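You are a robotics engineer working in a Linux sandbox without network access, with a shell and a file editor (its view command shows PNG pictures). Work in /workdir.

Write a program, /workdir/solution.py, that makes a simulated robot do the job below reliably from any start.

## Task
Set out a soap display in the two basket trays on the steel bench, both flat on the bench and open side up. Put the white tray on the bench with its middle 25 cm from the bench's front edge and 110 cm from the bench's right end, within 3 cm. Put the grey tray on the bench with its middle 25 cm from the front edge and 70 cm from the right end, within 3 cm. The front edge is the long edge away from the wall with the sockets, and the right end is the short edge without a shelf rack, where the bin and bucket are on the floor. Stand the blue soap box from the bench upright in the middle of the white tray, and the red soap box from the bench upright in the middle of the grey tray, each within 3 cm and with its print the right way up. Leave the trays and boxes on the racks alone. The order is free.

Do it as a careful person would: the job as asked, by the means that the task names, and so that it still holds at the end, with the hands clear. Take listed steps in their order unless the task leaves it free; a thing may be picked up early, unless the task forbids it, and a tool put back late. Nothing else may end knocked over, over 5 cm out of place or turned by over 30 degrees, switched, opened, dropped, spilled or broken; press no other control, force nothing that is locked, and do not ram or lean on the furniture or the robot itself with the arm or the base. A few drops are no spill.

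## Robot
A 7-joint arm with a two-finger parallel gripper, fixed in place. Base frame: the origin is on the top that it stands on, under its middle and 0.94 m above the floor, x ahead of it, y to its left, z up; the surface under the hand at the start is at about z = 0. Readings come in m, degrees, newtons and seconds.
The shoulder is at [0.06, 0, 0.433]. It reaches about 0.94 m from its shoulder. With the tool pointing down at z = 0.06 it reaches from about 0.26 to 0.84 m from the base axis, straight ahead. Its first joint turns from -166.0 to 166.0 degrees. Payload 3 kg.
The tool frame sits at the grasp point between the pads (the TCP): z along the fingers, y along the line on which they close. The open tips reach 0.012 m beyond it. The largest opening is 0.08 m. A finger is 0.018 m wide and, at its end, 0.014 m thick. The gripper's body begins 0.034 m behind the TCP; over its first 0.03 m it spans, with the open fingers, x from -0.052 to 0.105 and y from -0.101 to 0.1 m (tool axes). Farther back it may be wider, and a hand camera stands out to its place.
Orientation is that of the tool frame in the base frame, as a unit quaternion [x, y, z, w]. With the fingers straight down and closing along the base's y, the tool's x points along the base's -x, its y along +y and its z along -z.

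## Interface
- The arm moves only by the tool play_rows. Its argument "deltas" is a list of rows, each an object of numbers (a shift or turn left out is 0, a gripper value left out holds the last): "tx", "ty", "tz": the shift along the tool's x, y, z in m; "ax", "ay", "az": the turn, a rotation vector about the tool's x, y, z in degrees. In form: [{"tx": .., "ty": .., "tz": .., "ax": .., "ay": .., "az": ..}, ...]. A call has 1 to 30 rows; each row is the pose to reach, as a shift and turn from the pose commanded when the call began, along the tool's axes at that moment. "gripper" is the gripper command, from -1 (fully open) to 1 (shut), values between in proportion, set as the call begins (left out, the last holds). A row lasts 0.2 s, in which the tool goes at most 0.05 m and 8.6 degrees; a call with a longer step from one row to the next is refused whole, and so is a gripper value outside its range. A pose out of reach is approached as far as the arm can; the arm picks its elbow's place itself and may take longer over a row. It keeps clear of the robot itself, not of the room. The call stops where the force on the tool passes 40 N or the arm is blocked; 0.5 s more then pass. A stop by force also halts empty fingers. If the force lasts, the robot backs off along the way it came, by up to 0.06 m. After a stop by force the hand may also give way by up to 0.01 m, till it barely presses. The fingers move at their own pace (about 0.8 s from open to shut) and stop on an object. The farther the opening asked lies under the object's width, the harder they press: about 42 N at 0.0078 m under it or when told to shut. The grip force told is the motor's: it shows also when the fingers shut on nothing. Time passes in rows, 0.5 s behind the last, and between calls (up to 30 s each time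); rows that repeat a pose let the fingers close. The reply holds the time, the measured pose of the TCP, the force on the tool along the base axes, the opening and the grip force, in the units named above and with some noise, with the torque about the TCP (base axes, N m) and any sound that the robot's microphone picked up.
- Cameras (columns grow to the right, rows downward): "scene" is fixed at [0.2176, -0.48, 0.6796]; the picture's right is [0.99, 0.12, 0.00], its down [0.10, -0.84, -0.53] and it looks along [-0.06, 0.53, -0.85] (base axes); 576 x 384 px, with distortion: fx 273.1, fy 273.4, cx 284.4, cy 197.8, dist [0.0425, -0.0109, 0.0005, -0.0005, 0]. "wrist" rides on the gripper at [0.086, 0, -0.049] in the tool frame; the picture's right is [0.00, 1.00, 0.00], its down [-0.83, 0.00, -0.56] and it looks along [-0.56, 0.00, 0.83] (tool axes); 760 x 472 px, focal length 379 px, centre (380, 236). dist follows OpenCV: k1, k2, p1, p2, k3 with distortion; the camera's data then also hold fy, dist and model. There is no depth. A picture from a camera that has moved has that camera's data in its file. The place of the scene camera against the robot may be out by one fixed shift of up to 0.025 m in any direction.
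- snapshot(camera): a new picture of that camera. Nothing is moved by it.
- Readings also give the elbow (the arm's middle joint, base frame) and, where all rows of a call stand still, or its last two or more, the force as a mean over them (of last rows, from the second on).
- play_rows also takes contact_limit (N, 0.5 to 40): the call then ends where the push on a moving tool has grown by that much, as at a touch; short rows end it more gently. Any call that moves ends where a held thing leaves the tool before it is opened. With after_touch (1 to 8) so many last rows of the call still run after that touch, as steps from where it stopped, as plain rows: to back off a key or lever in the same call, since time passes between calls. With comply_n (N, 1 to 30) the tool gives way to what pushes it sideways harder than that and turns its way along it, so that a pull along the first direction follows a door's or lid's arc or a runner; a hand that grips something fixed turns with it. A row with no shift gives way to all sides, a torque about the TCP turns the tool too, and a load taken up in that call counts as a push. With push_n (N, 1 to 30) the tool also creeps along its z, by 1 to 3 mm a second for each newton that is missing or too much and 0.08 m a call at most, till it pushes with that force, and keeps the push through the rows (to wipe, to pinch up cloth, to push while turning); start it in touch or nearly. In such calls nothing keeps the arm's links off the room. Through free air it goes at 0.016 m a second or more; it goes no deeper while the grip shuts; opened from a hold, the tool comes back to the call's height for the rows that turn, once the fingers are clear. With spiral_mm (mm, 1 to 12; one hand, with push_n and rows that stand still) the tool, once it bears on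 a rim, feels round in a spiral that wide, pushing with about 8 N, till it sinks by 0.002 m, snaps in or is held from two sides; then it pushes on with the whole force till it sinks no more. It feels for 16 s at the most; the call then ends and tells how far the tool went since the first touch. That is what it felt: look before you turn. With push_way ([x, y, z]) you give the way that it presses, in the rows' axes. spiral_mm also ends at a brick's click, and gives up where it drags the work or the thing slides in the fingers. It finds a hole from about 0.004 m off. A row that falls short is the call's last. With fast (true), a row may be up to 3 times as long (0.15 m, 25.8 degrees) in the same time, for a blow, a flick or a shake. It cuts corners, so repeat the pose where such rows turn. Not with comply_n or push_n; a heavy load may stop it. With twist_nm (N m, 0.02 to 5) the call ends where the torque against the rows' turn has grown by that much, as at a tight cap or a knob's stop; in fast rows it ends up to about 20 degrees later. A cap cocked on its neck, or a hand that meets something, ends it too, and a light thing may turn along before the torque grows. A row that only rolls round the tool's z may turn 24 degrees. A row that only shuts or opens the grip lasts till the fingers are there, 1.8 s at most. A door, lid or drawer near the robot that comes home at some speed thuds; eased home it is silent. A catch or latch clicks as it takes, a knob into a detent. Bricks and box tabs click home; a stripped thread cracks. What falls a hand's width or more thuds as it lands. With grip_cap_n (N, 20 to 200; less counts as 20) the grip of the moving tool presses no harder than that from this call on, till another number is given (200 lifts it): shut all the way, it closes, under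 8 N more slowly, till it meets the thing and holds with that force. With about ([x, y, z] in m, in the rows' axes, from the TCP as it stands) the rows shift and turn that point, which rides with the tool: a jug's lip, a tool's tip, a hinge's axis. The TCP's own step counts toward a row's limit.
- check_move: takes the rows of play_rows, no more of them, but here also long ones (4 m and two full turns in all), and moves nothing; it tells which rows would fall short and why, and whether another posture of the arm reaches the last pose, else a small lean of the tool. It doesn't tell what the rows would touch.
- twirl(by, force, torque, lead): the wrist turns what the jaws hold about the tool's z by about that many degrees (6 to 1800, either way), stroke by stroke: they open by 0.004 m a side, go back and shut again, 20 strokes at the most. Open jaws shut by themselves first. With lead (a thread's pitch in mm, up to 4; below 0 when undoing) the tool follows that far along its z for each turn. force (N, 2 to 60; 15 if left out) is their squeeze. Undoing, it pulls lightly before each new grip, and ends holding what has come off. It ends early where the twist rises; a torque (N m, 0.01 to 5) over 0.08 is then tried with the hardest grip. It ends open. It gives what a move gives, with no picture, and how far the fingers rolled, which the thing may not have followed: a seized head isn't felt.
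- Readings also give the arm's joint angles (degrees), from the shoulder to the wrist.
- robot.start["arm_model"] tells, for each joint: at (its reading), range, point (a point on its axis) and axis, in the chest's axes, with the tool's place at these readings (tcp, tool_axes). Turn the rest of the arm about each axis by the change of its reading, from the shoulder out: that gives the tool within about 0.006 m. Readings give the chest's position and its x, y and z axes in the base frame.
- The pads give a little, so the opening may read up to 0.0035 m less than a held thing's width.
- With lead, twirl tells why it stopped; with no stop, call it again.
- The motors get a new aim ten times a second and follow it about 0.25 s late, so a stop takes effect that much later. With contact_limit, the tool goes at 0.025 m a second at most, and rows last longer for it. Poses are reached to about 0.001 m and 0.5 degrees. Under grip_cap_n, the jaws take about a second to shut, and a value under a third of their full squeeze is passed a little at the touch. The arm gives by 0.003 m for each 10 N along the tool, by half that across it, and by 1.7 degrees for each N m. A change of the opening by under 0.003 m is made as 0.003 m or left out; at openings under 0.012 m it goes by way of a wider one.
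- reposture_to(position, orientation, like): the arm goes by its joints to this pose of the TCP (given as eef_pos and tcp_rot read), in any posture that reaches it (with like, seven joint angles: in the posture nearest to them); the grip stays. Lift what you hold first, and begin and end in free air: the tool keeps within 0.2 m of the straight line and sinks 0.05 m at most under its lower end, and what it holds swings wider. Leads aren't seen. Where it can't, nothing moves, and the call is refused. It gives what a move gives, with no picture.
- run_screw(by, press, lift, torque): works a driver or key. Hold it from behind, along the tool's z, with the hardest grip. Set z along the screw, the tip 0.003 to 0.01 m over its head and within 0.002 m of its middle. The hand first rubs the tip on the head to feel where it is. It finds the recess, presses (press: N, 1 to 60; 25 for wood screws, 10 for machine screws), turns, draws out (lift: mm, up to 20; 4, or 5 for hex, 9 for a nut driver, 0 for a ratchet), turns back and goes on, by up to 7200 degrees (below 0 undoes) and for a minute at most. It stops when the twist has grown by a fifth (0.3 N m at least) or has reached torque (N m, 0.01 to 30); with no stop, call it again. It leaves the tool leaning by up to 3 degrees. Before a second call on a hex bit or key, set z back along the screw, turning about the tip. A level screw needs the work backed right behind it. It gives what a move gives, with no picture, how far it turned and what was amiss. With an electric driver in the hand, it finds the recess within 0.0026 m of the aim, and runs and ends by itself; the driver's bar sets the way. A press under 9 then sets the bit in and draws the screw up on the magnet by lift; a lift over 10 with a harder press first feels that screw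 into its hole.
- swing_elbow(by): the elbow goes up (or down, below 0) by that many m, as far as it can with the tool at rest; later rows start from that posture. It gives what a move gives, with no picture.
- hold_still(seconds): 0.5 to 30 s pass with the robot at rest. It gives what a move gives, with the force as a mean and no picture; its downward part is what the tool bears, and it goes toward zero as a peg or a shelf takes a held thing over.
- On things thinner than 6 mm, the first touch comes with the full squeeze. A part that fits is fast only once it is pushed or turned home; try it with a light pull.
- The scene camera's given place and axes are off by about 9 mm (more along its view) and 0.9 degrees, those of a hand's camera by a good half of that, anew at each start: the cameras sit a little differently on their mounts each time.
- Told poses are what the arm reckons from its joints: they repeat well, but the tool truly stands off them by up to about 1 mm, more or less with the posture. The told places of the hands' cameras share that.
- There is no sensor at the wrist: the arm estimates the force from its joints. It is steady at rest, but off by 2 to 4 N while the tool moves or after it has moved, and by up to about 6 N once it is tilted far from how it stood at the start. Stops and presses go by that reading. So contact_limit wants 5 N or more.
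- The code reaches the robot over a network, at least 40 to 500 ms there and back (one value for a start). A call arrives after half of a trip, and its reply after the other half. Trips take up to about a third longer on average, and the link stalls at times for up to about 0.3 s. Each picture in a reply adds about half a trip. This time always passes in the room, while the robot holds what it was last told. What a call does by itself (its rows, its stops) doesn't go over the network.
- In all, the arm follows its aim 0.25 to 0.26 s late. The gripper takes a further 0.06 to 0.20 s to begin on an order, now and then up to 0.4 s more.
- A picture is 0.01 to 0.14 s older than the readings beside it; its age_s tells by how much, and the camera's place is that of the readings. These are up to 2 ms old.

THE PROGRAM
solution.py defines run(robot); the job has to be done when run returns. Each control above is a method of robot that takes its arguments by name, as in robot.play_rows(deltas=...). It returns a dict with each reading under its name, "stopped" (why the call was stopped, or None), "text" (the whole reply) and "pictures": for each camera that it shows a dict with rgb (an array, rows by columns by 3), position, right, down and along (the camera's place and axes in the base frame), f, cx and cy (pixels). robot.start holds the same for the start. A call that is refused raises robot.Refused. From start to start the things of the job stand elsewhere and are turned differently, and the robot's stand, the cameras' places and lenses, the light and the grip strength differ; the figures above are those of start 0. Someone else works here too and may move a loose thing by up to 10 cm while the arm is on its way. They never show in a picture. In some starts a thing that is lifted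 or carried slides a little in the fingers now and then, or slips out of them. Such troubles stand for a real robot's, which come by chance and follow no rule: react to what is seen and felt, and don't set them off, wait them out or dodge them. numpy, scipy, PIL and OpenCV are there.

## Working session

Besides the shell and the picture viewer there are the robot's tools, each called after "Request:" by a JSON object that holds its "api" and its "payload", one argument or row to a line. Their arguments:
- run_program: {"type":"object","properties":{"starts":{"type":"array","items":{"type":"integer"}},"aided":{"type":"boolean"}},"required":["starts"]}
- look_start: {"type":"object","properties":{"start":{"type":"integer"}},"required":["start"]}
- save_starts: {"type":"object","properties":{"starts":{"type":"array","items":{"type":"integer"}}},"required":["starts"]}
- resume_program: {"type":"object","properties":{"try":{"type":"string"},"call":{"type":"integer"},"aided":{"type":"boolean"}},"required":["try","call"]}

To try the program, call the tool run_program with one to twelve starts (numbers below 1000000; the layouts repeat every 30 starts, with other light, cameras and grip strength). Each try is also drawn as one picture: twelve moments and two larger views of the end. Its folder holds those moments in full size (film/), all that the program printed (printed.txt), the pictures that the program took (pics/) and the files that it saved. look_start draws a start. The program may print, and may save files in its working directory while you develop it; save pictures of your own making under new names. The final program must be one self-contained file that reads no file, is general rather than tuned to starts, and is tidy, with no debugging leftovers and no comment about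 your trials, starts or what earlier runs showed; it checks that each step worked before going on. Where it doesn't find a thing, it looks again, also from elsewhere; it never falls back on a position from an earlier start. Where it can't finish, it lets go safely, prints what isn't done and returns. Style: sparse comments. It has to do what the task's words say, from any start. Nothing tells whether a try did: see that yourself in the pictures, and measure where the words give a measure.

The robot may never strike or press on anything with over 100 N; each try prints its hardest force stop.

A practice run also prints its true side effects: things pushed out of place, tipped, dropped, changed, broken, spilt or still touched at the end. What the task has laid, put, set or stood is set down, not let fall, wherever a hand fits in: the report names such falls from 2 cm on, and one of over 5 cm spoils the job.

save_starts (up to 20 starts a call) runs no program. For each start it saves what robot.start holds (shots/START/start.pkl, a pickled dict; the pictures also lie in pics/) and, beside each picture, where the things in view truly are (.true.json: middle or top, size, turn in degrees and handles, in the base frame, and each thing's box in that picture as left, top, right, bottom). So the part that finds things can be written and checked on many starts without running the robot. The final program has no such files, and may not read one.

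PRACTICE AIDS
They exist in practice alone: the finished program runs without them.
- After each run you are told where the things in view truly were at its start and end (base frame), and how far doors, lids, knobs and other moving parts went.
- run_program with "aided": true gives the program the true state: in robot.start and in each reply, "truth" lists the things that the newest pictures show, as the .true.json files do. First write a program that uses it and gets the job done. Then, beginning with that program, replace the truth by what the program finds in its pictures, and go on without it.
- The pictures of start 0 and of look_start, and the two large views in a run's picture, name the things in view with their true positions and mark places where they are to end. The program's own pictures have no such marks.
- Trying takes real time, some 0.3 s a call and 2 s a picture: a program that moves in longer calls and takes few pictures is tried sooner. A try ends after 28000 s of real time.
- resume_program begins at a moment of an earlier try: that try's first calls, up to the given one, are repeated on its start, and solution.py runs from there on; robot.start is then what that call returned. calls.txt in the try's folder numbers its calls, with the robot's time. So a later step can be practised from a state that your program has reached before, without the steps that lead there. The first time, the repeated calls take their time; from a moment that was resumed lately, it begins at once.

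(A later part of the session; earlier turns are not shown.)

View /workdir/view/a.png

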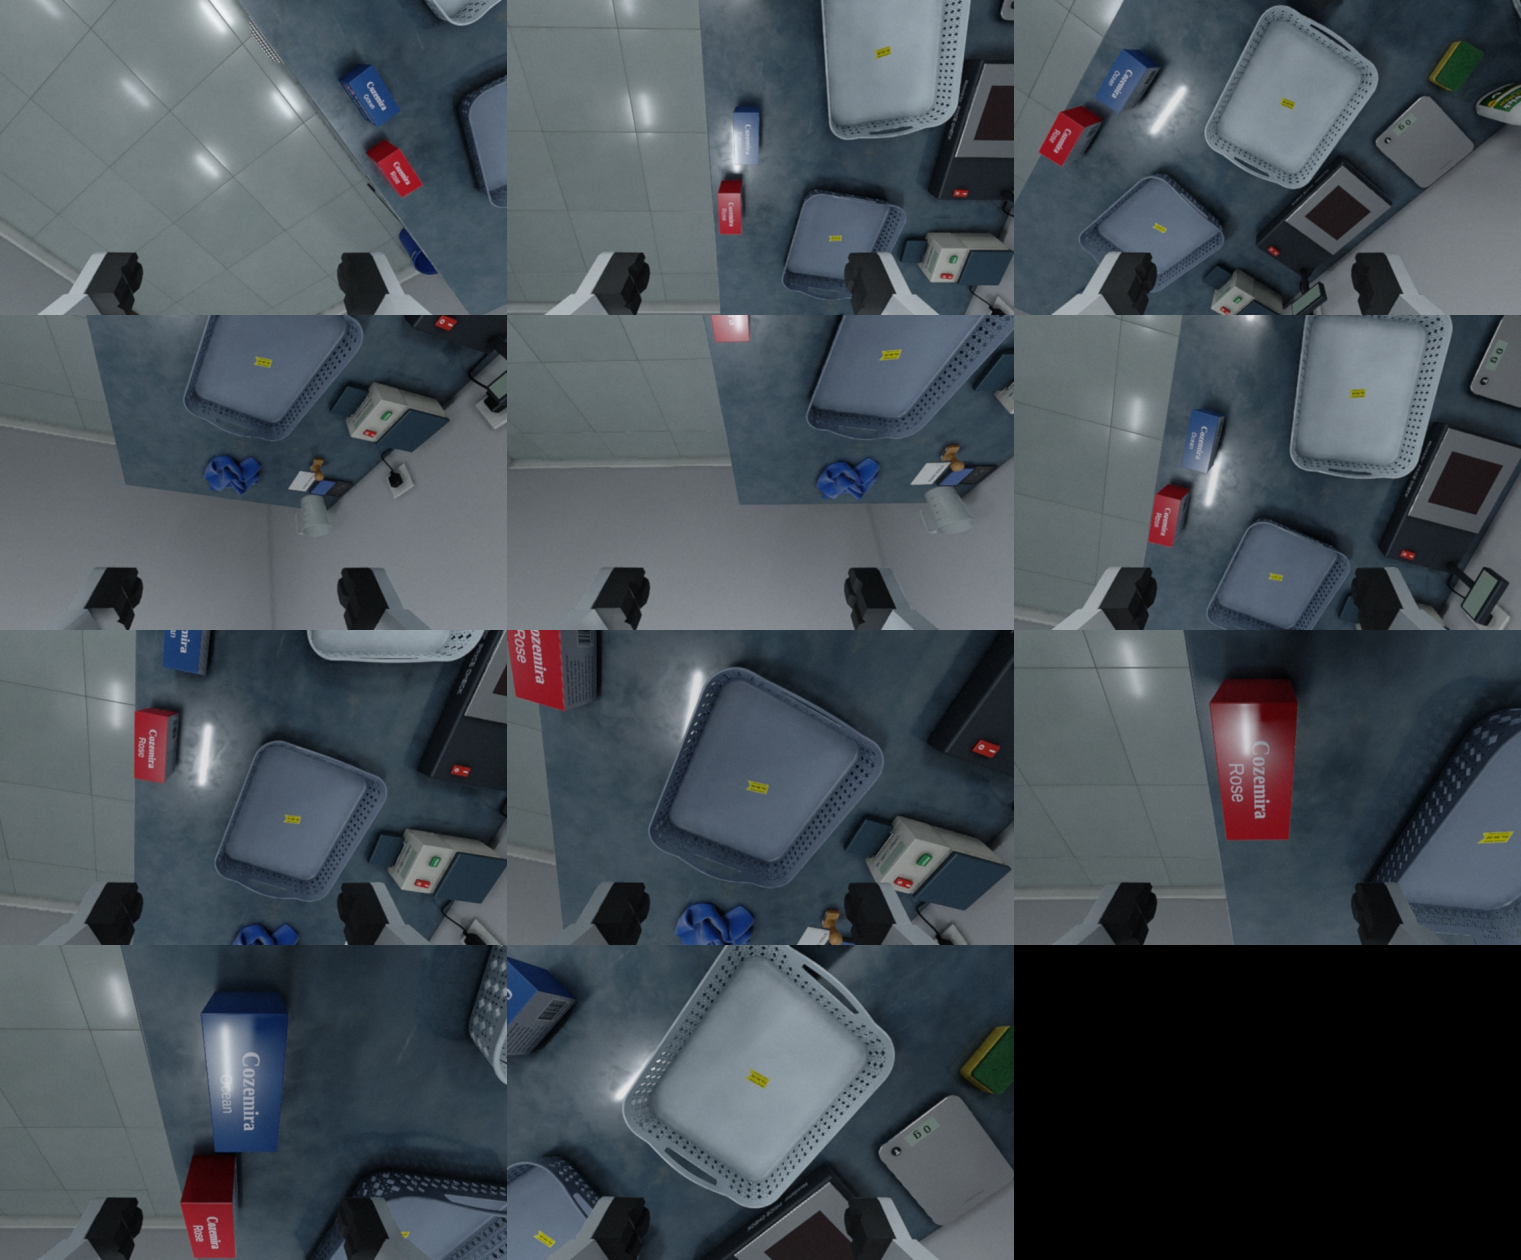

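View /workdir/view/b.png

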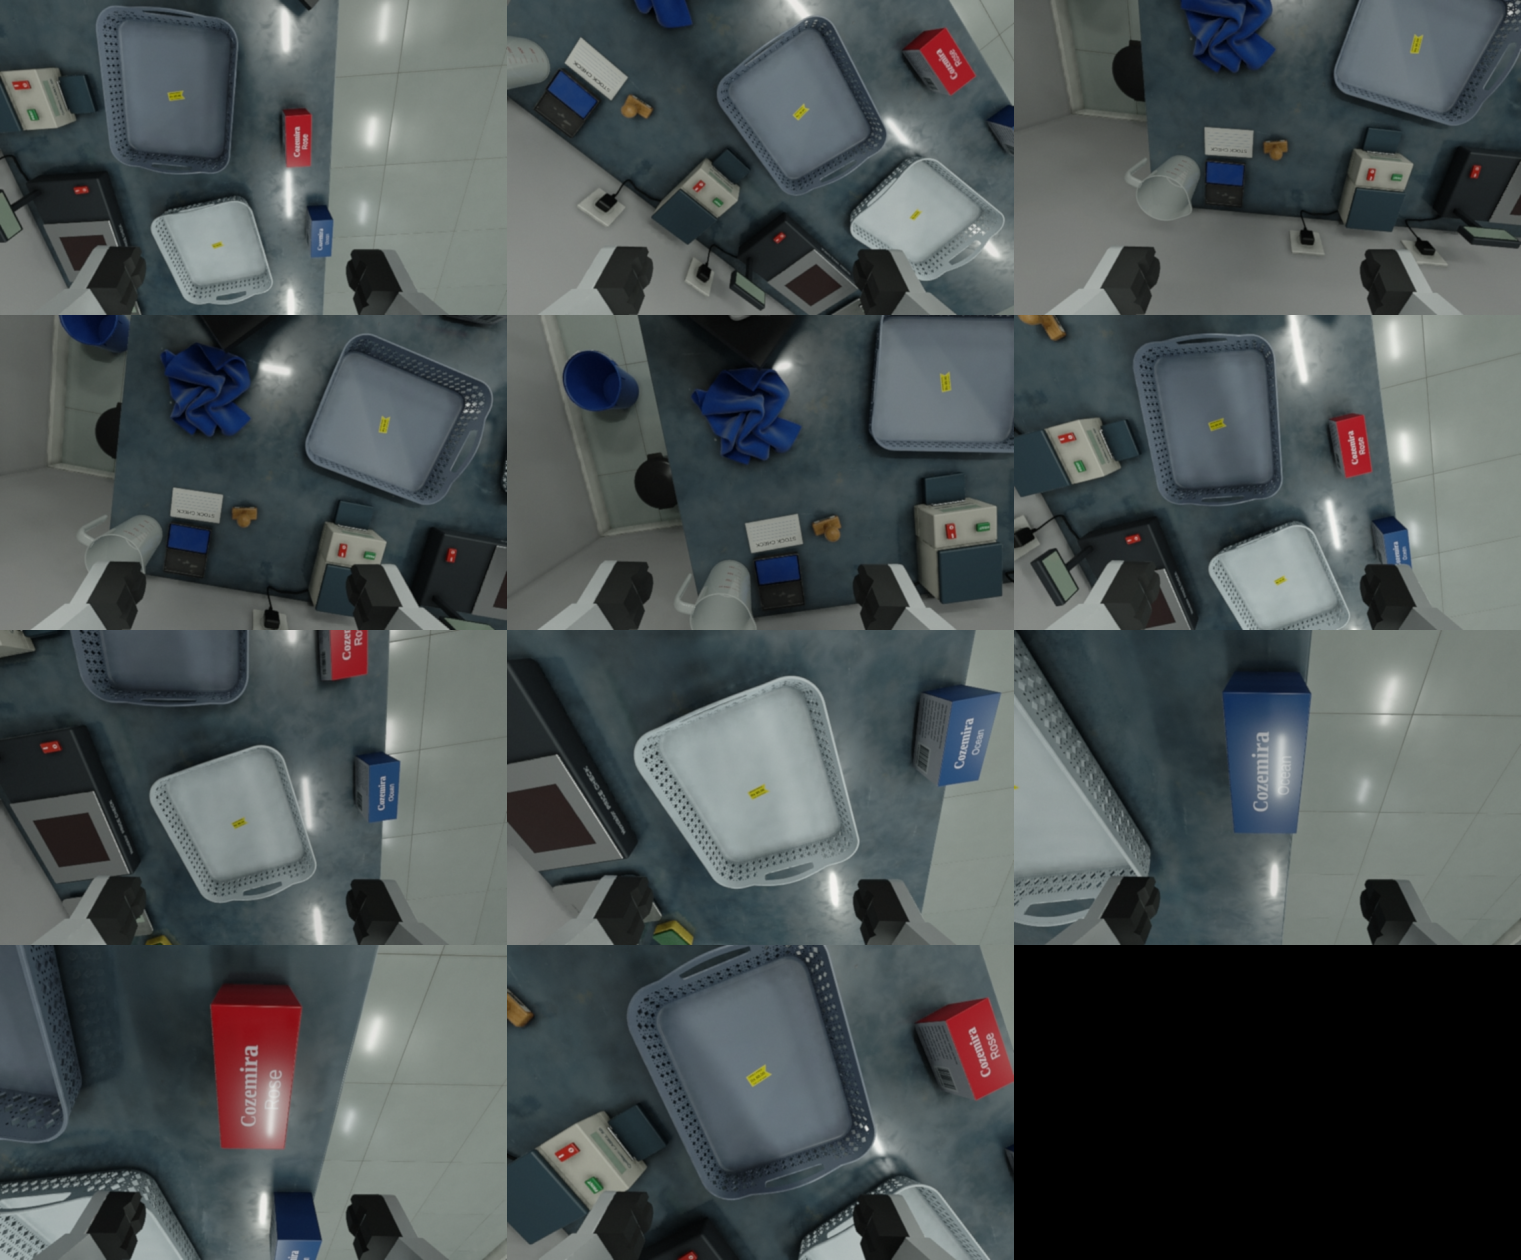

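```bash
cd /workdir; cat > dev/v0.py <<'E'
import numpy as np, cv2, pickle, itertools
from scipy.spatial.transform import Rotation as Rot
from scipy.optimize import least_squares
def rz(a): return Rot.from_euler('z',a,degrees=True).as_matrix()
class View:
    def __init__(s,pic):
        s.rgb=pic['rgb']; s.f=pic['f']; s.c=np.array([pic['cx'],pic['cy']])-0.5
        s.R0=Rot.from_matrix(np.stack([pic['right'],pic['down'],pic['along']],1)).as_matrix(); s.p0=np.array(pic['position'],float)
        s.set(np.zeros(6))
        m=np.full(s.rgb.shape[:2],255,np.uint8)
        poly=np.array([[-5,440],[105,365],[150,312],[265,312],[265,472],[-5,472]])
        cv2.fillPoly(m,[poly],0); poly[:,0]=760-poly[:,0]; cv2.fillPoly(m,[poly],0)
        s.mask=m
    def set(s,x):
        s.R=s.R0@Rot.from_rotvec(x[3:]).as_matrix(); s.p=s.p0+s.R0@x[:3]
    def project(s,P):
        q=(np.asarray(P)-s.p)@s.R
        return q[...,:2]/q[...,2:]*s.f+s.c
    def rays(s,uv):
        uv=np.asarray(uv,float)
        d=np.concatenate([(uv-s.c)/s.f,np.ones(uv.shape[:-1]+(1,))],-1)
        return d@s.R.T
    def on_plane(s,uv,z):
        d=s.rays(uv); return s.p+d*((z-s.p[2])/d[...,2:])
def feats(v):
    g=cv2.cvtColor(v.rgb,cv2.COLOR_RGB2GRAY)
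    g=cv2.createCLAHE(2.0,(4,4)).apply(g)
    k,d=cv2.SIFT_create(1500,contrastThreshold=0.02,enable_precise_upscale=True).detectAndCompute(g,v.mask)
    d=np.sqrt(d/d.sum(1,keepdims=True))
    return np.array([q.pt for q in k]),d
def miss(a,b,ua,ub):
    da,db=a.rays(ua),b.rays(ub)
    da/=np.linalg.norm(da,axis=1,keepdims=True); db/=np.linalg.norm(db,axis=1,keepdims=True)
    base=b.p-a.p
    na,nb=np.cross(base,da),np.cross(base,db)
    e=(na*db).sum(1)/np.sqrt((na**2).sum(1)+(nb**2).sum(1))*a.f
    c=(da*db).sum(1); ta=(da@base-c*(db@base))/(1-c*c+1e-9)
    return e,a.p+da*ta[:,None]
def calibrate(V,verbose=False):
    F=[feats(v) for v in V]; M=[]
    for v in V: v.set(np.zeros(6))
    bf=cv2.BFMatcher()
    for i,j in itertools.combinations(range(len(V)),2):
        m=[(a.queryIdx,a.trainIdx) for a,b in bf.knnMatch(F[i][1],F[j][1],k=2) if a.distance<0.75*b.distance]
        if len(m)<5: continue
        m=np.array(m); ua,ub=F[i][0][m[:,0]],F[j][0][m[:,1]]
        e,P=miss(V[i],V[j],ua,ub)
        ok=(abs(e)<12)&(P[:,2]>-0.05)&(P[:,2]<0.25)
        if ok.sum()>=5: M.append((i,j,ua[ok],ub[ok]))
    sig=np.array([0.004]*3+[0.008]*3)
    def res(y):
        for v in V: v.set(y*sig)
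        return np.concatenate([miss(V[i],V[j],a,b)[0] for i,j,a,b in M]+[y*0.5])
    y=np.zeros(6)
    for sc in (3,1,0.5):
        r=least_squares(res,y,loss='cauchy',f_scale=sc); y=r.x
    e=res(y)
    if verbose: print('matches',len(e),'inl',(abs(e)<1).sum(),'med',np.median(abs(e)).round(2),'t',(y*sig)[:3].round(4),'w',np.degrees(y*sig)[3:].round(2),'sd',(np.sqrt(np.diag(np.linalg.inv(r.jac.T@r.jac)))*0.4*sig*1000).round(2))
    return y*sig
def stickers(v):
    r=v.rgb.astype(np.float32)+8
    y=(np.minimum(r[...,0],r[...,1])/r[...,2]>1.5)&(r[...,0]>0.85*r[...,1])&(r[...,0]<1.2*r[...,1])&(v.mask>0)
    y=cv2.morphologyEx(y.astype(np.uint8),cv2.MORPH_CLOSE,np.ones((5,5)))
    n,l,st,c=cv2.connectedComponentsWithStats(y)
    return [c[i] for i in range(1,n) if st[i,4]>40]
E
cat > dev/t1.py <<'E'
import sys,glob,time; sys.path.insert(0,'dev')
from v0 import *
for d in sorted(glob.glob('runs/005*')):
    L=pickle.load(open(d+'/log.pkl','rb'))
    V=[View(r['pic']) for r in L]
    print(d)
    tr={tuple(t['top']):t for r in L for t in r['truth'] if t['name'] in('tray','grey tray')}
    for n in (0,3,5,7,11):
        t0=time.time()
        x=calibrate(V[:n],True) if n else np.zeros(6)
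        for v in V: v.set(x)
        out=[]
        for k,t in tr.items():
            E=[]
            for v in V:
                for c in stickers(v):
                    e=v.on_plane(c,0.003)-k
                    if np.linalg.norm(e)<0.04: E.append((rz(-t['yaw'])@e)[:2]*1000)
            out.append(f"{np.median(E,0).round(1)} sd {np.std(E,0).round(1)}")
        print('   ',n,out,round(time.time()-t0,1))
E
python3 dev/t1.py
```

```text
runs/005_start0
    0 ['[-12.3   8.2] sd [2.2 3.1]', '[-9.3  6.4] sd [6.  6.1]'] 0.1
matches 76 inl 64 med 0.18 t [-0.0013 -0.      0.0001] w [ 0.17 -0.77 -0.21] sd [2.22 3.2  3.18 2.42 3.12 7.14]
    3 ['[-12.1  -1.3] sd [0.5 2.3]', '[-8.6 -3. ] sd [2.8 5.1]'] 0.3
matches 156 inl 128 med 0.29 t [-0.0016  0.0067 -0.0006] w [ 0.06 -0.8  -0.15] sd [0.86 1.65 2.27 1.94 0.88 1.32]
    5 ['[-5.1  0.1] sd [0.3 0.8]', '[ 0.4 -1.3] sd [2.8 5.3]'] 0.5
matches 453 inl 365 med 0.28 t [-0.0011  0.008   0.0013] w [ 0.05 -0.79 -0.2 ] sd [0.56 0.83 0.43 0.85 0.48 0.53]
    7 ['[-3.3  0.9] sd [0.1 0.2]', '[1.6 0.1] sd [2.6 5. ]'] 0.8
matches 761 inl 624 med 0.25 t [-0.0011  0.0074  0.0014] w [ 0.02 -0.76 -0.23] sd [0.36 0.39 0.3  0.4  0.32 0.36]
    11 ['[-3.6  0.9] sd [0.1 0.2]', '[1.1 0.2] sd [2.6 4.9]'] 1.5
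runs/005_start1
    0 ['[-1.5  8.4] sd [1.3 2.1]', '[0.8 4.2] sd [1.4 1.7]'] 0.0
matches 130 inl 107 med 0.22 t [-0.0018  0.      0.0001] w [-0.02  0.06 -0.28] sd [2.4  3.2  3.19 1.88 3.13 7.31]
    3 ['[-1.9  8.8] sd [0.8 1.5]', '[1.1 5.5] sd [0.9 0.5]'] 0.3
matches 500 inl 430 med 0.21 t [ 0.0024 -0.0005  0.0011] w [-0.18  0.32 -1.  ] sd [0.65 0.99 0.56 1.11 0.93 1.51]
    5 ['[-7.   0.5] sd [0.4 0.5]', '[-1.8  1. ] sd [0.6 1.1]'] 0.5
matches 756 inl 634 med 0.22 t [ 0.0022 -0.0022  0.001 ] w [-0.12  0.25 -0.89] sd [0.49 0.79 0.5  0.78 0.5  0.8 ]
    7 ['[-3.8  0.6] sd [0.1 0.2]', '[0.2 0.4] sd [0.2 0.3]'] 0.9
matches 1021 inl 830 med 0.23 t [ 0.0026 -0.0027  0.0012] w [-0.1   0.22 -0.88] sd [0.38 0.49 0.41 0.45 0.35 0.62]
    11 ['[-2.8  0.3] sd [0.2 0.2]', '[0.9 0.1] sd [0.3 0.2]'] 1.5
runs/005_start10
    0 ['[-1.8 -0.2] sd [2.4 7.3]', '[ 0.4 -3.2] sd [3.6 3.6]'] 0.0
matches 79 inl 72 med 0.2 t [-0.0028 -0.0002 -0.0002] w [ 0.32  0.3  -0.01] sd [2.18 3.2  3.2  2.62 2.91 5.93]
    3 ['[-5.  -1.3] sd [1.4 6.2]', '[-2.8 -4.2] sd [4.5 3.5]'] 0.3
matches 143 inl 129 med 0.21 t [-0.0028  0.0077 -0.0126] w [0.28 0.26 0.04] sd [1.25 2.61 3.51 2.25 1.31 1.21]
    5 ['[-0.3 -0.1] sd [0.9 5.1]', '[ 6.4 -0.1] sd [0.8 1.8]'] 0.5
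matches 370 inl 305 med 0.26 t [-0.0023  0.0047 -0.0107] w [ 0.23  0.29 -0.03] sd [0.73 1.27 0.41 1.11 0.79 0.62]
    7 ['[-2.  -0.1] sd [0.7 5. ]', '[ 3.2 -0.2] sd [0.5 0.7]'] 0.7
matches 680 inl 557 med 0.27 t [-0.0021  0.0029 -0.011 ] w [ 0.15  0.27 -0.04] sd [0.39 0.53 0.25 0.37 0.47 0.41]
    11 ['[-2.8 -0.6] sd [0.4 4.8]', '[ 2.3 -0.5] sd [0.3 0.6]'] 1.3
runs/005_start11
    0 ['[ 4.8 -4.3] sd [1.1 2.5]', '[10.4 -3.8] sd [0.7 3.7]'] 0.0
matches 73 inl 62 med 0.18 t [ 0.0027 -0.     -0.0001] w [0.06 0.11 0.2 ] sd [2.45 3.2  3.19 2.4  3.13 7.09]
    3 ['[ 3.5 -0.1] sd [0.5 1.6]', '[ 8.7 -0. ] sd [1.3 4. ]'] 0.3
matches 126 inl 106 med 0.24 t [ 0.0047 -0.0039 -0.0006] w [ 0.01  0.35 -0.29] sd [1.14 2.45 2.   2.02 1.26 1.07]
    5 ['[-1.8  1.5] sd [0.3 0.6]', '[2.2 1.6] sd [0.9 2. ]'] 0.6
matches 371 inl 308 med 0.24 t [ 0.0047 -0.0044 -0.0024] w [ 0.08  0.33 -0.27] sd [0.68 0.9  0.4  0.9  0.61 0.64]
    7 ['[-3.2  1.2] sd [0.1 0.2]', '[1.1 1.2] sd [0.7 2. ]'] 0.9
matches 647 inl 528 med 0.25 t [ 0.0048 -0.0041 -0.0025] w [ 0.1   0.33 -0.27] sd [0.4  0.45 0.31 0.51 0.34 0.45]
    11 ['[-3.2  1.3] sd [0.1 0.2]', '[1.4 1.3] sd [0.7 2. ]'] 1.6
runs/005_start24
    0 ['[-12.3   5. ] sd [1.8 0.9]', '[-5.5  6.5] sd [4.  3.8]'] 0.0
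matches 25 inl 23 med 0.16 t [ 0.0032 -0.0001 -0.    ] w [ 0.35 -0.2   0.07] sd [ 3.55  3.2   3.2  10.51  6.12  6.21]
    3 ['[-9.4  2.1] sd [0.4 0.8]', '[-4.   3.6] sd [2.  2.5]'] 0.3
matches 138 inl 110 med 0.17 t [ 0.0022 -0.002   0.0005] w [ 0.73 -0.32  0.33] sd [2.96 2.6  2.17 4.24 1.87 6.93]
    5 ['[-2.8  1.1] sd [1.4 1.2]', '[2.2 1. ] sd [0.6 0.7]'] 0.6
matches 263 inl 208 med 0.2 t [ 0.0039 -0.002  -0.0003] w [ 0.45 -0.36  0.2 ] sd [1.37 1.9  1.77 2.39 0.75 2.68]
    7 ['[-5.8  1.4] sd [0.2 1.2]', '[-1.   2.3] sd [1.1 1.1]'] 0.8
matches 441 inl 342 med 0.26 t [ 0.0047 -0.003  -0.0012] w [ 0.44 -0.33  0.06] sd [0.8  1.02 1.09 0.74 0.52 1.2 ]
    11 ['[-5.9  0.3] sd [0.3 0.7]', '[-0.8  0.4] sd [0.5 0.5]'] 1.5
runs/005_start7
    0 ['[-2.7 -2.3] sd [1.  0.4]', '[-1.8 -3. ] sd [3.7 3.2]'] 0.1
matches 47 inl 40 med 0.27 t [-0.0041 -0.      0.    ] w [-0.03 -0.2  -0.33] sd [ 4.4   3.2   3.2   4.77  5.07 11.86]
    3 ['[-1.9  2.9] sd [0.3 0.2]', '[0.9 2.8] sd [0.4 0.3]'] 0.3
matches 152 inl 125 med 0.28 t [-0.0013  0.002   0.0015] w [-0.12 -0.02 -0.81] sd [2.02 2.35 1.94 2.63 1.73 5.18]
    5 ['[-8.  -0.4] sd [0.5 1.4]', '[-3.2  0.7] sd [1.1 1.5]'] 0.6
matches 296 inl 241 med 0.33 t [-0.0035  0.0049 -0.0014] w [ 0.04 -0.13 -0.51] sd [1.09 1.47 1.56 1.8  0.78 1.71]
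    7 ['[-7.4  4.2] sd [0.1 0.6]', '[-3.2  3.5] sd [1.1 1. ]'] 0.9
matches 493 inl 374 med 0.39 t [-0.0028  0.0029 -0.0034] w [-0.02 -0.22 -0.45] sd [0.64 0.81 0.94 0.57 0.51 1.03]
    11 ['[-5.7  3.7] sd [0.5 0.4]', '[-1.5  2.9] sd [0.1 0.4]'] 1.4
```

```bash
cd /workdir; cat > dev/t2.py <<'E'
import sys,glob,time; sys.path.insert(0,'dev')
from v0 import *
L=pickle.load(open('runs/005_start0/log.pkl','rb'))
V=[View(r['pic']) for r in L]
x=calibrate(V)
for v in V: v.set(x)
t=[t for r in L for t in r['truth'] if t['name']=='tray'][0]
c=np.array(t['top'])*[1,1,0]; R=rz(t['yaw'])
def rect(v,f,w,h):
    uu,vv=np.meshgrid(np.arange(w),np.arange(h))
    P=f(uu,vv)@R.T+c
    uv=v.project(P).astype(np.float32)
    return cv2.remap(v.rgb[:,:,::-1],uv[...,0],uv[...,1],cv2.INTER_CUBIC)
ims=[]
for i in (10,5,0,1):
    im=rect(V[i],lambda u,v:np.stack([(u-380)*0.0005,(320-v)*0.0005,u*0+0.064],-1),760,640)
    for k in range(-18,19,2):
        cv2.line(im,(380+k*20,315),(380+k*20,325),(0,0,255)); cv2.line(im,(375,320+k*20),(385,320+k*20),(0,0,255))
    ims.append(im)
cv2.imwrite('view/a.png',np.vstack([np.hstack(ims[:2]),np.hstack(ims[2:])]))
for i in (10,5,0,1): print(R.T@(V[i].p-c))
E
python3 dev/t2.py
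```

```text
[-0.05312207 -0.02014376  0.43519989]
[ 0.02380802 -0.0908318   0.62497266]
[-0.14741255 -0.344935    0.64794488]
[-0.04630757 -0.17209666  0.64737746]
```

View /workdir/view/a.png

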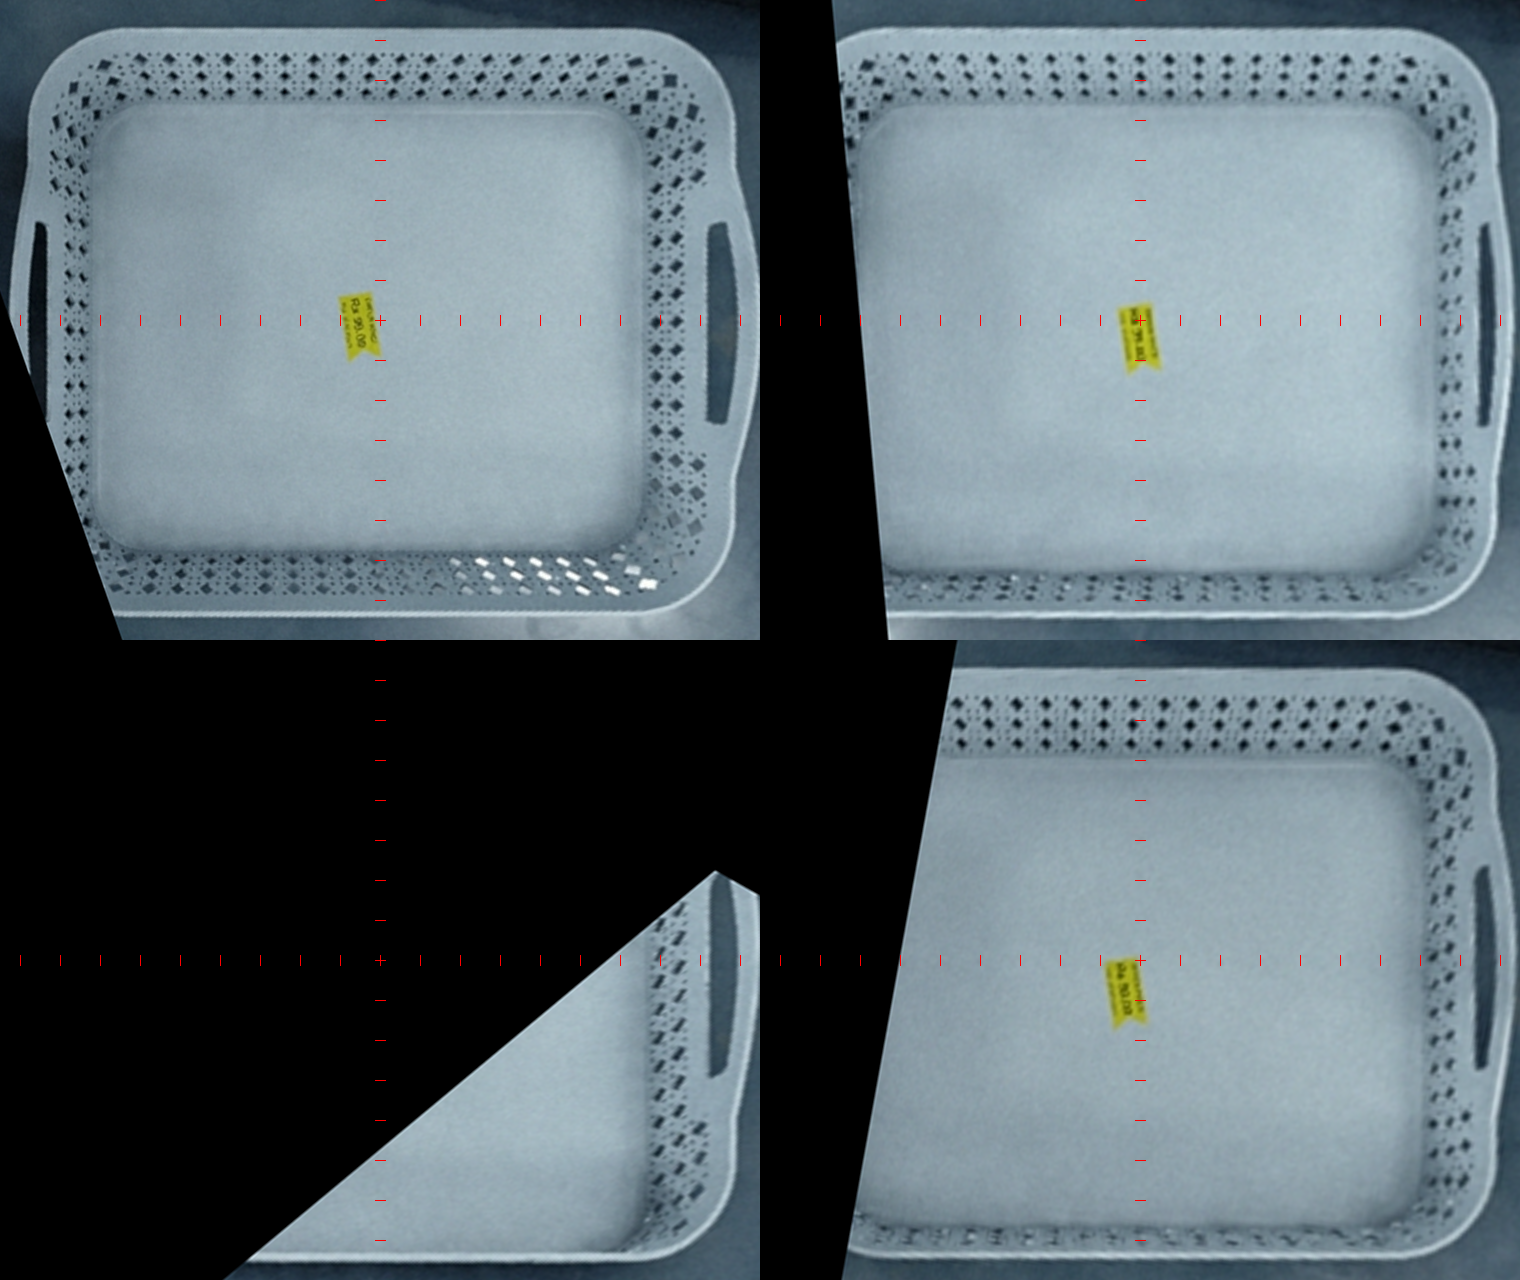

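```bash
cd /workdir; cat > solution.py <<'E'
import numpy as np, pickle, time, json
from scipy.spatial.transform import Rotation as Rot
DOWN=np.array([[-1.,0,0],[0,1,0],[0,0,-1]])
S=np.array([0.06,0,0])
def rz(a): return Rot.from_euler('z',a,degrees=True).as_matrix()
def ry(a): return Rot.from_euler('y',a,degrees=True).as_matrix()
def rx(a): return Rot.from_euler('x',a,degrees=True).as_matrix()
wrap=lambda a:(a+180)%360-180
UP=np.array([0,0,1.])
def run(robot):
    st={'r':robot.start,'last':{}}
    log=[]; out=open('out.txt','w')
    def pr(*a): print(*a,file=out,flush=True)
    def note(tag,r):
        ch=[]
        for t in r['truth']:
            if t['name'] in('soap box','basket tray'):
                k=(t['name'][:4],tuple(t['centre']),t['yaw'],t['tilt'])
                if k not in st['last']: ch.append(k); st['last'][k]=1
        pr(tag,r.get('clock'),r.get('stopped'),r.get('eef_pos'),r.get('ft_force'),r.get('torque'),r.get('finger_gap'),r.get('gripper_force'),{k:v for k,v in r.items() if 'sound' in k or 'heard' in k} or '',ch)
    def path(poses,tag,**kw):
        r=st['r']; p0=np.array(r['eef_pos']); R0=Rot.from_quat(r['tcp_rot']).as_matrix()
        rows=[dict(zip(['tx','ty','tz','ax','ay','az'],map(float,np.r_[R0.T@(p-p0),Rot.from_matrix(R0.T@R).as_rotvec(degrees=True)]))) for p,R in poses]
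        r=st['r']=robot.play_rows(deltas=rows+rows[-1:],**kw)
        note(tag,r)
        if r['stopped']: pr(r['text'])
    def move(p,R,tag='move',step=0.045,**kw):
        r=st['r']; p0=np.array(r['eef_pos']); R0=Rot.from_quat(r['tcp_rot']).as_matrix()
        p=np.array(p,float)
        w=Rot.from_matrix(R0.T@R).as_rotvec()
        n=min(29,int(max(np.linalg.norm(p-p0)/step,np.linalg.norm(w)/0.14))+1)
        path([(p0+t*(p-p0),R0@Rot.from_rotvec(w*t).as_matrix()) for t in (np.arange(n)+1)/n],tag,**kw)
    def grip(g,tag):
        r=st['r']=robot.play_rows(deltas=[{}]*5,gripper=g); note(tag,r)
    def snap(tag):
        r=robot.snapshot(camera='wrist'); note('snap '+tag,r)
        log.append(dict(tag=tag,pic=r['pictures']['wrist'],truth=r['truth'],reading={k:v for k,v in st['r'].items() if k not in('truth','pictures','text')}))
        return r['truth']
    def look(az,r,z,tilt,tag,roll=0):
        move(S+rz(az)@[r,0,z],rz(az+roll)@ry(-tilt)@DOWN)
        return snap(tag)
    note('start',robot.start)
    p=np.array(robot.start['eef_pos'])
    move([p[0],p[1],0.35],DOWN)
    T=look(0,0.42,0.55,-18,'survey')
    b=[t for t in T if t['name'].startswith('stocking')][0]
    yaw=b['yaw']; c=np.array(b['top'])
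    rob=rz(-yaw)@(S-c); left=rob[0]<0
    az=wrap(yaw+(15 if left else 165)); fw=wrap(yaw+(0 if left else 180))
    look(az,0.42,0.5,-15,'roll',60); look(az,0.5,0.45,-15,'roll',-60)
    def over(): return look(az,0.42,0.58,-15,'over')
    T=over()
    rr=lambda t:np.linalg.norm(np.array(t['centre'])-S)
    def get(T,name,p): return min([t for t in T if t['name']==name],key=lambda t:np.linalg.norm(np.array(t['centre'])[:2]-p[:2]))
    boxes=sorted([t for t in T if t['name']=='soap box'],key=rr); trays=sorted([t for t in T if t['name']=='basket tray'],key=rr)
    al=lambda y:fw+(y-fw+90)%180-90
    def carry(bx,tr,tilt):
        p=np.array(bx['centre'])
        for _ in range(2):
            move([*p[:2],0.2],rz(al(bx['yaw']))@DOWN,gripper=-1)
            bx=get(snap('box'),'soap box',p); p=np.array(bx['centre'])
        R=rz(al(bx['yaw']))@ry(-tilt)@DOWN
        move([*p[:2],0.11],R); snap('pre')
        move([*p[:2],0.059 if tilt else 0.054],R,'down',contact_limit=10)
        grip(1,'shut'); snap('held')
        move([*p[:2],0.16],R,'lift',0.02); snap('held')
        q=np.array(tr['centre']); R=rz(al(tr['yaw']))@ry(-tilt)@DOWN
        move([*q[:2],0.16],R,'carry',0.025); snap('held')
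        move([*q[:2],0.085],R,'lower',0.02)
        move([*q[:2],0.05],R,'touch',0.005,contact_limit=6); snap('held')
        grip(-1,'open')
        move([*q[:2],0.2],R,'up'); snap('placed')
    def slide(tr,goal,lean,along):
        q=np.array(tr['centre'])*[1,1,0]; y0=al(tr['yaw']); side=-1 if left else 1
        def hand(q,y): return q+rz(y)@[along,side*0.141,0.054],rz(y)@rx(-side*lean)@DOWN
        p,R=hand(q,y0)
        move(p-R[:,2]*0.13,R,gripper=0); snap('rim')
        move(p-R[:,2]*0.04,R); move(p,R,'down',contact_limit=10)
        grip(1,'shut'); snap('pinch')
        n=min(29,int(np.linalg.norm(goal-q)/0.01)+5)
        path([hand(q+(goal-q)*t,y0+(fw-y0)*t) for t in (np.arange(n)+1)/n],'slide'); snap('slid')
        pr('goal',goal,fw)
        grip(0,'open'); p,R=hand(goal,fw); move(p-R[:,2]*0.1,R,'up'); snap('after')
        move(p+UP*0.25,rz(fw)@DOWN,gripper=-1)
    G=[c+rz(yaw)@[-0.25,-0.2,0],c+rz(yaw)@[0.15,-0.2,0]]
    if not left: G=G[::-1]
    carry(boxes[0],trays[0],0)
    T=over(); trays[1]=get(T,'basket tray',np.array(trays[1]['centre']))
    q=np.array(trays[1]['centre'])*[1,1,0]; d=np.linalg.norm(q-S)
    if d>0.82:
        slide(trays[1],q-rz(fw)@[d-0.81,0,0],0,-0.09)
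        T=over(); trays[1]=get(T,'basket tray',np.array(trays[1]['centre']))
    carry(get(T,'soap box',np.array(boxes[1]['centre'])),trays[1],20)
    T=over(); slide(get(T,'basket tray',np.array(trays[0]['centre'])),G[0],18,0)
    T=over(); slide(get(T,'basket tray',np.array(trays[1]['centre'])),G[1],18,-0.09)
    over()
    pickle.dump(log,open('log.pkl','wb'))
E
```

```text
(no output)
```

Request:
{"api": "run_program", "payload": {
  "starts": [0,1],
  "aided": true
}}

```text
start 0: the program ran to its end; ended at 129 s after 93 calls; force stops 0; side effects: none; picture: runs/006_start0/film.png
truly, at the start (base frame, m): basket tray middle [0.37, 0.176, 0.038], turned 10.0 degrees; stocking bench top top [0.677, 0.223, 0.0], turned 0.0 degrees; basket tray middle [0.897, 0.073, 0.038], turned -10.0 degrees; soap box middle [0.516, -0.06, 0.038], turned 0.0 degrees; tray top [0.37, 0.176, 0.003], turned 10.0 degrees; soap box middle [0.707, -0.154, 0.038], turned 0.0 degrees; grey tray top [0.897, 0.073, 0.003], turned -10.0 degrees
truly, at the end (base frame, m): basket tray middle [0.429, 0.028, 0.038], turned 0.0 degrees; stocking bench top top [0.677, 0.223, 0.0], turned 0.0 degrees; basket tray middle [0.826, 0.026, 0.038], turned 0.0 degrees; soap box middle [0.429, 0.029, 0.041], turned 0.0 degrees; tray top [0.429, 0.028, 0.003], turned 0.0 degrees; soap box middle [0.827, 0.028, 0.041], turned 0.0 degrees; grey tray top [0.826, 0.026, 0.003], turned 0.0 degrees
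truly, parts that move: top drawer unit drawer slides from 0 (shut) to 465 (open) mm: 0 at the start, 0 to 0 on the way, 0 at the end; price checker switch turns from 8 (shut) to -8 (open) degrees: 8 at the start, 8 to 8 on the way, 8 at the end; second drawer unit drawer slides from 0 (shut) to 465 (open) mm: 0 at the start, 0 to 0 on the way, 0 at the end

start 1: the program ran to its end; ended at 143 s after 93 calls; force stops 0; side effects: none; picture: runs/006_start1/film.png
truly, at the start (base frame, m): basket tray middle [0.78, 0.468, 0.038], turned -125.0 degrees; stocking bench top top [0.669, 0.212, 0.0], turned -135.0 degrees; basket tray middle [0.479, 0.103, 0.038], turned -145.0 degrees; soap box middle [0.517, 0.648, 0.038], turned -135.0 degrees; tray top [0.78, 0.468, 0.003], turned -125.0 degrees; soap box middle [0.355, 0.393, 0.038], turned -135.0 degrees; grey tray top [0.479, 0.103, 0.003], turned -145.0 degrees; print key middle [0.702, -0.108, 0.081], slid to -0.0 (shut 0.0, open 0.003); printer switch middle [0.656, -0.154, 0.08], turned to 8.0 degrees (shut 8.0, open -8.0); price checker switch middle [0.829, 0.059, 0.06], turned to 8.0 degrees (shut 8.0, open -8.0); label printer middle [0.702, -0.15, 0.038], turned -135.0 degrees; printer lid middle [0.752, -0.2, 0.082], turned to -0.0 degrees (shut 0.0, open 100.0)
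truly, at the end (base frame, m): basket tray middle [0.705, 0.526, 0.038], turned -135.0 degrees; stocking bench top top [0.669, 0.212, 0.0], turned -135.0 degrees; basket tray middle [0.423, 0.245, 0.038], turned -135.0 degrees; soap box middle [0.707, 0.525, 0.041], turned -136.0 degrees; tray top [0.705, 0.526, 0.003], turned -135.0 degrees; soap box middle [0.423, 0.246, 0.041], turned -135.0 degrees
truly, parts that move: print key slides from 0 (shut) to 3 (open) mm: -0 at the start, -0 to -0 on the way, -0 at the end; printer switch turns from 8 (shut) to -8 (open) degrees: 8 at the start, 8 to 8 on the way, 8 at the end; price checker switch turns from 8 (shut) to -8 (open) degrees: 8 at the start, 8 to 8 on the way, 8 at the end; printer lid turns from 0 (shut) to 100 (open) degrees: -0 at the start, -0 to -0 on the way, -0 at the end; top drawer unit drawer slides from 0 (shut) to 465 (open) mm: 0 at the start, 0 to 0 on the way, 0 at the end; kitchen scale tare button slides from 0 (shut) to 2 (open) mm: -0 at the start, -0 to -0 on the way, -0 at the end
```

```bash
cd /workdir; grep -v '^snap.*\[\]$' runs/006_start1/out.txt | sed 's/None//g; s/, /,/g' | cut -c1-210 | sed -n '8,80p'
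```

```text
move 19.0  [0.355,0.3933,0.1995] [0.4,-1.7,0.2] [0.19,-0.12,0.22] 0.08 0.0  []
move 20.6  [0.3547,0.3932,0.1107] [-1.1,-1.5,-1.0] [0.14,-0.44,0.17] 0.08 0.2  []
down 24.0  [0.3549,0.3928,0.0532] [-0.3,-1.2,0.8] [0.17,-0.26,0.19] 0.08 0.1  []
shut 26.1  [0.3549,0.3929,0.0535] [-0.2,0.5,1.5] [0.0,-0.08,0.09] 0.0589 29.6  []
lift 28.5  [0.3546,0.3926,0.1599] [-2.9,-0.6,-4.9] [0.03,-0.44,0.08] 0.0589 29.6  [('soap',(0.355,0.393,0.144),-135.0,0)]
carry 32.3  [0.4789,0.103,0.1598] [-1.9,0.6,-3.3] [0.12,-0.35,-0.05] 0.0589 30.0  [('soap',(0.479,0.103,0.144),-145.0,0)]
lower 34.2  [0.4789,0.1034,0.0856] [-0.8,-1.1,-3.0] [0.12,-0.18,0.23] 0.0589 30.1  [('soap',(0.479,0.104,0.069),-145.0,0)]
touch 36.6 stopped in row 8: the force on the tool changed by as much as was asked; the commanded pose now lies on the row's line,as far along as the tool got [0.4787,0.1031,0.0567] [-0.7,-2.1,-3.8] [0.12,-0.3,
clock: 36.6
eef_pos: [0.4787,0.1031,0.0567]
tcp_rot: [-0.301,0.954,0.001,0.001]
ft_force: [-0.7,-2.1,-3.8]
torque: [0.12,-0.3,0.12]
finger_gap: 0.0589
gripper_force: 29.9
joint angles: [11.3,35.0,0.7,143.1,-8.9,1.9,-14.3]
elbow: [0.3039,0.05,0.645]
joints allow a turn about the tool's z of: [190.0,-240.0]
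chest position: [0.0001,-0.0,0.4331]
chest axes: [[1.0,0.0,0.0],[0.0,1.0,0.0],[0.0,0.0,1.0]]
stopped in row 8: the force on the tool changed by as much as was asked; the commanded pose now lies on the row's line,as far along as the tool got
open 38.8  [0.4786,0.1031,0.0567] [-0.3,-2.1,-1.0] [0.15,-0.18,0.17] 0.08 0.0  []
up 40.5  [0.4799,0.1034,0.1997] [0.7,-0.2,-1.4] [-0.06,-0.01,0.07] 0.08 0.1  []
move 43.5  [0.4232,0.2098,0.5799] [-0.2,-2.6,1.1] [0.24,-0.24,0.27] 0.08 0.0  []
move 47.1  [0.6101,0.4755,0.1828] [0.0,-2.1,-0.8] [0.14,0.01,0.08] 0.04 0.1  []
move 48.7  [0.6133,0.4751,0.0946] [-0.3,-1.1,-0.2] [0.14,-0.21,0.27] 0.04 0.1  []
down 51.2  [0.6131,0.4758,0.054] [-1.4,-0.2,2.6] [0.03,-0.31,-0.04] 0.04 0.2  []
shut 53.3  [0.6133,0.476,0.0544] [-1.5,0.0,2.8] [-0.39,-0.85,-0.01] 0.0067 30.0  [('bask',(0.782,0.467,0.038),-125.0,0)]
slide 56.3  [0.5827,0.469,0.0546] [2.7,0.6,1.7] [-0.21,-0.31,0.26] 0.0072 30.2  [('bask',(0.747,0.432,0.038),-135.0,0)]
goal [0.74553989 0.43353989 0.        ] 45.0
open 58.8  [0.5825,0.4691,0.0542] [1.8,-0.7,0.1] [0.16,-0.05,0.15] 0.0403 0.1  []
up 60.3  [0.5819,0.4698,0.1541] [0.5,0.5,-0.1] [-0.02,-0.09,0.22] 0.0403 0.0  []
move 62.3  [0.5819,0.4691,0.3038] [-0.9,-1.9,0.5] [0.13,-0.16,0.14] 0.08 0.0  []
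move 65.2  [0.4239,0.2104,0.581] [1.4,-0.8,1.3] [0.07,0.15,-0.09] 0.08 0.0  []
move 69.3  [0.5185,0.6473,0.198] [-0.2,0.1,-0.4] [0.08,-0.38,0.29] 0.08 0.1  []
move 70.7  [0.5174,0.6476,0.2001] [0.9,0.1,-1.6] [0.01,-0.05,0.11] 0.08 0.2  []
move 72.5  [0.5175,0.6481,0.1101] [-0.5,-2.5,-0.7] [0.35,-0.23,0.29] 0.08 0.1  []
down 75.8  [0.5165,0.6482,0.0593] [0.2,-1.4,0.9] [0.16,-0.2,0.3] 0.08 0.0  []
shut 77.8  [0.5167,0.6483,0.0594] [0.4,-2.6,0.9] [0.21,-0.52,0.03] 0.0589 29.9  []
lift 80.2  [0.5177,0.6478,0.16] [-1.9,0.4,-5.9] [0.02,-0.56,-0.12] 0.0589 30.3  [('soap',(0.518,0.648,0.138),-135.0,1)]
carry 84.1  [0.746,0.4307,0.1592] [-0.5,0.7,-6.1] [-0.06,-0.39,0.05] 0.0589 30.4  [('soap',(0.746,0.43,0.137),-135.0,1)]
snap held         [('soap',(0.746,0.431,0.137),-135.0,1)]
lower 86.1  [0.7472,0.4325,0.0847] [-0.1,-0.2,-7.3] [0.18,-0.46,0.23] 0.0589 30.7  [('soap',(0.748,0.432,0.063),-135.0,0)]
touch 88.1 stopped in row 6: the force on the tool changed by as much as was asked; the commanded pose now lies on the row's line,as far along as the tool got [0.7476,0.4319,0.0624] [0.3,0.3,-4.2] [0.08,-0.27,0
clock: 88.1
eef_pos: [0.7476,0.4319,0.0624]
tcp_rot: [-0.375,0.91,0.067,0.162]
ft_force: [0.3,0.3,-4.2]
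torque: [0.08,-0.27,0.31]
finger_gap: 0.0589
gripper_force: 29.9
joint angles: [19.8,76.9,18.6,58.5,-22.0,27.9,-5.8]
elbow: [0.3572,0.1351,0.4279]
joints allow a turn about the tool's z of: [150.0,-210.0]
chest position: [0.0001,-0.0,0.4331]
chest axes: [[1.0,0.0,-0.0001],[0.0,1.0,0.0],[0.0001,0.0,1.0]]
stopped in row 6: the force on the tool changed by as much as was asked; the commanded pose now lies on the row's line,as far along as the tool got
open 90.5  [0.7475,0.4321,0.0623] [0.3,0.4,-2.4] [-0.01,-0.13,0.14] 0.08 0.0  []
up 92.2  [0.747,0.4321,0.2004] [0.4,-0.1,-5.3] [0.09,-0.22,0.21] 0.08 0.0  []
move 96.0  [0.4225,0.211,0.5798] [1.6,-2.8,0.5] [0.3,-0.01,0.03] 0.08 0.0  []
move 99.2  [0.3745,0.2512,0.1771] [-1.8,-3.0,2.0] [0.36,-0.11,0.5] 0.04 0.0  []
move 100.8  [0.3913,0.2281,0.0922] [1.2,-1.0,0.6] [0.2,0.2,0.15] 0.04 0.1  []
down 103.3  [0.3978,0.2185,0.0542] [0.4,-3.4,0.0] [0.35,-0.04,0.28] 0.04 0.1  []
shut 105.4  [0.3976,0.2186,0.0542] [-1.0,-2.2,-0.1] [0.75,-0.16,0.02] 0.0026 29.6  [('bask',(0.48,0.1,0.038),-145.0,0),('soap',(0.481,0.101,0.041),-145.0,0)]
slide 110.6  [0.322,0.3471,0.054] [2.7,-6.0,5.4] [0.75,-0.07,0.08] 0.0026 29.7  [('bask',(0.423,0.244,0.04),-136.0,1),('soap',(0.423,0.245,0.042),-136.0,1)]
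goal [0.42151263 0.24735534 0.        ] 45.0
open 113.4  [0.3223,0.3472,0.0542] [1.3,-2.0,0.5] [0.29,0.0,0.49] 0.0394 0.1  [('bask',(0.423,0.245,0.038),-135.0,0),('soap',(0.423,0.246,0.041),-135.0,0)]
up 115.0  [0.2988,0.3679,0.147] [-1.2,-1.8,0.1] [0.03,-0.06,0.25] 0.0394 0.1  []
move 117.1  [0.3217,0.3476,0.3045] [2.2,-1.7,-0.8] [0.26,-0.04,0.06] 0.0795 0.1  []
move 119.6  [0.4243,0.211,0.5793] [0.5,-1.4,0.5] [0.18,-0.08,-0.11] 0.0795 0.0  []
move 123.2  [0.5533,0.4951,0.1756] [-0.2,-2.9,-1.1] [0.16,-0.21,0.26] 0.0394 0.0  []
move 124.8  [0.5758,0.4769,0.0934] [0.5,-1.4,0.7] [0.21,-0.08,0.27] 0.0394 0.0  []
down 127.3  [0.5831,0.4685,0.0529] [-2.5,-1.7,3.3] [0.2,-0.29,0.47] 0.0394 0.1  []
```

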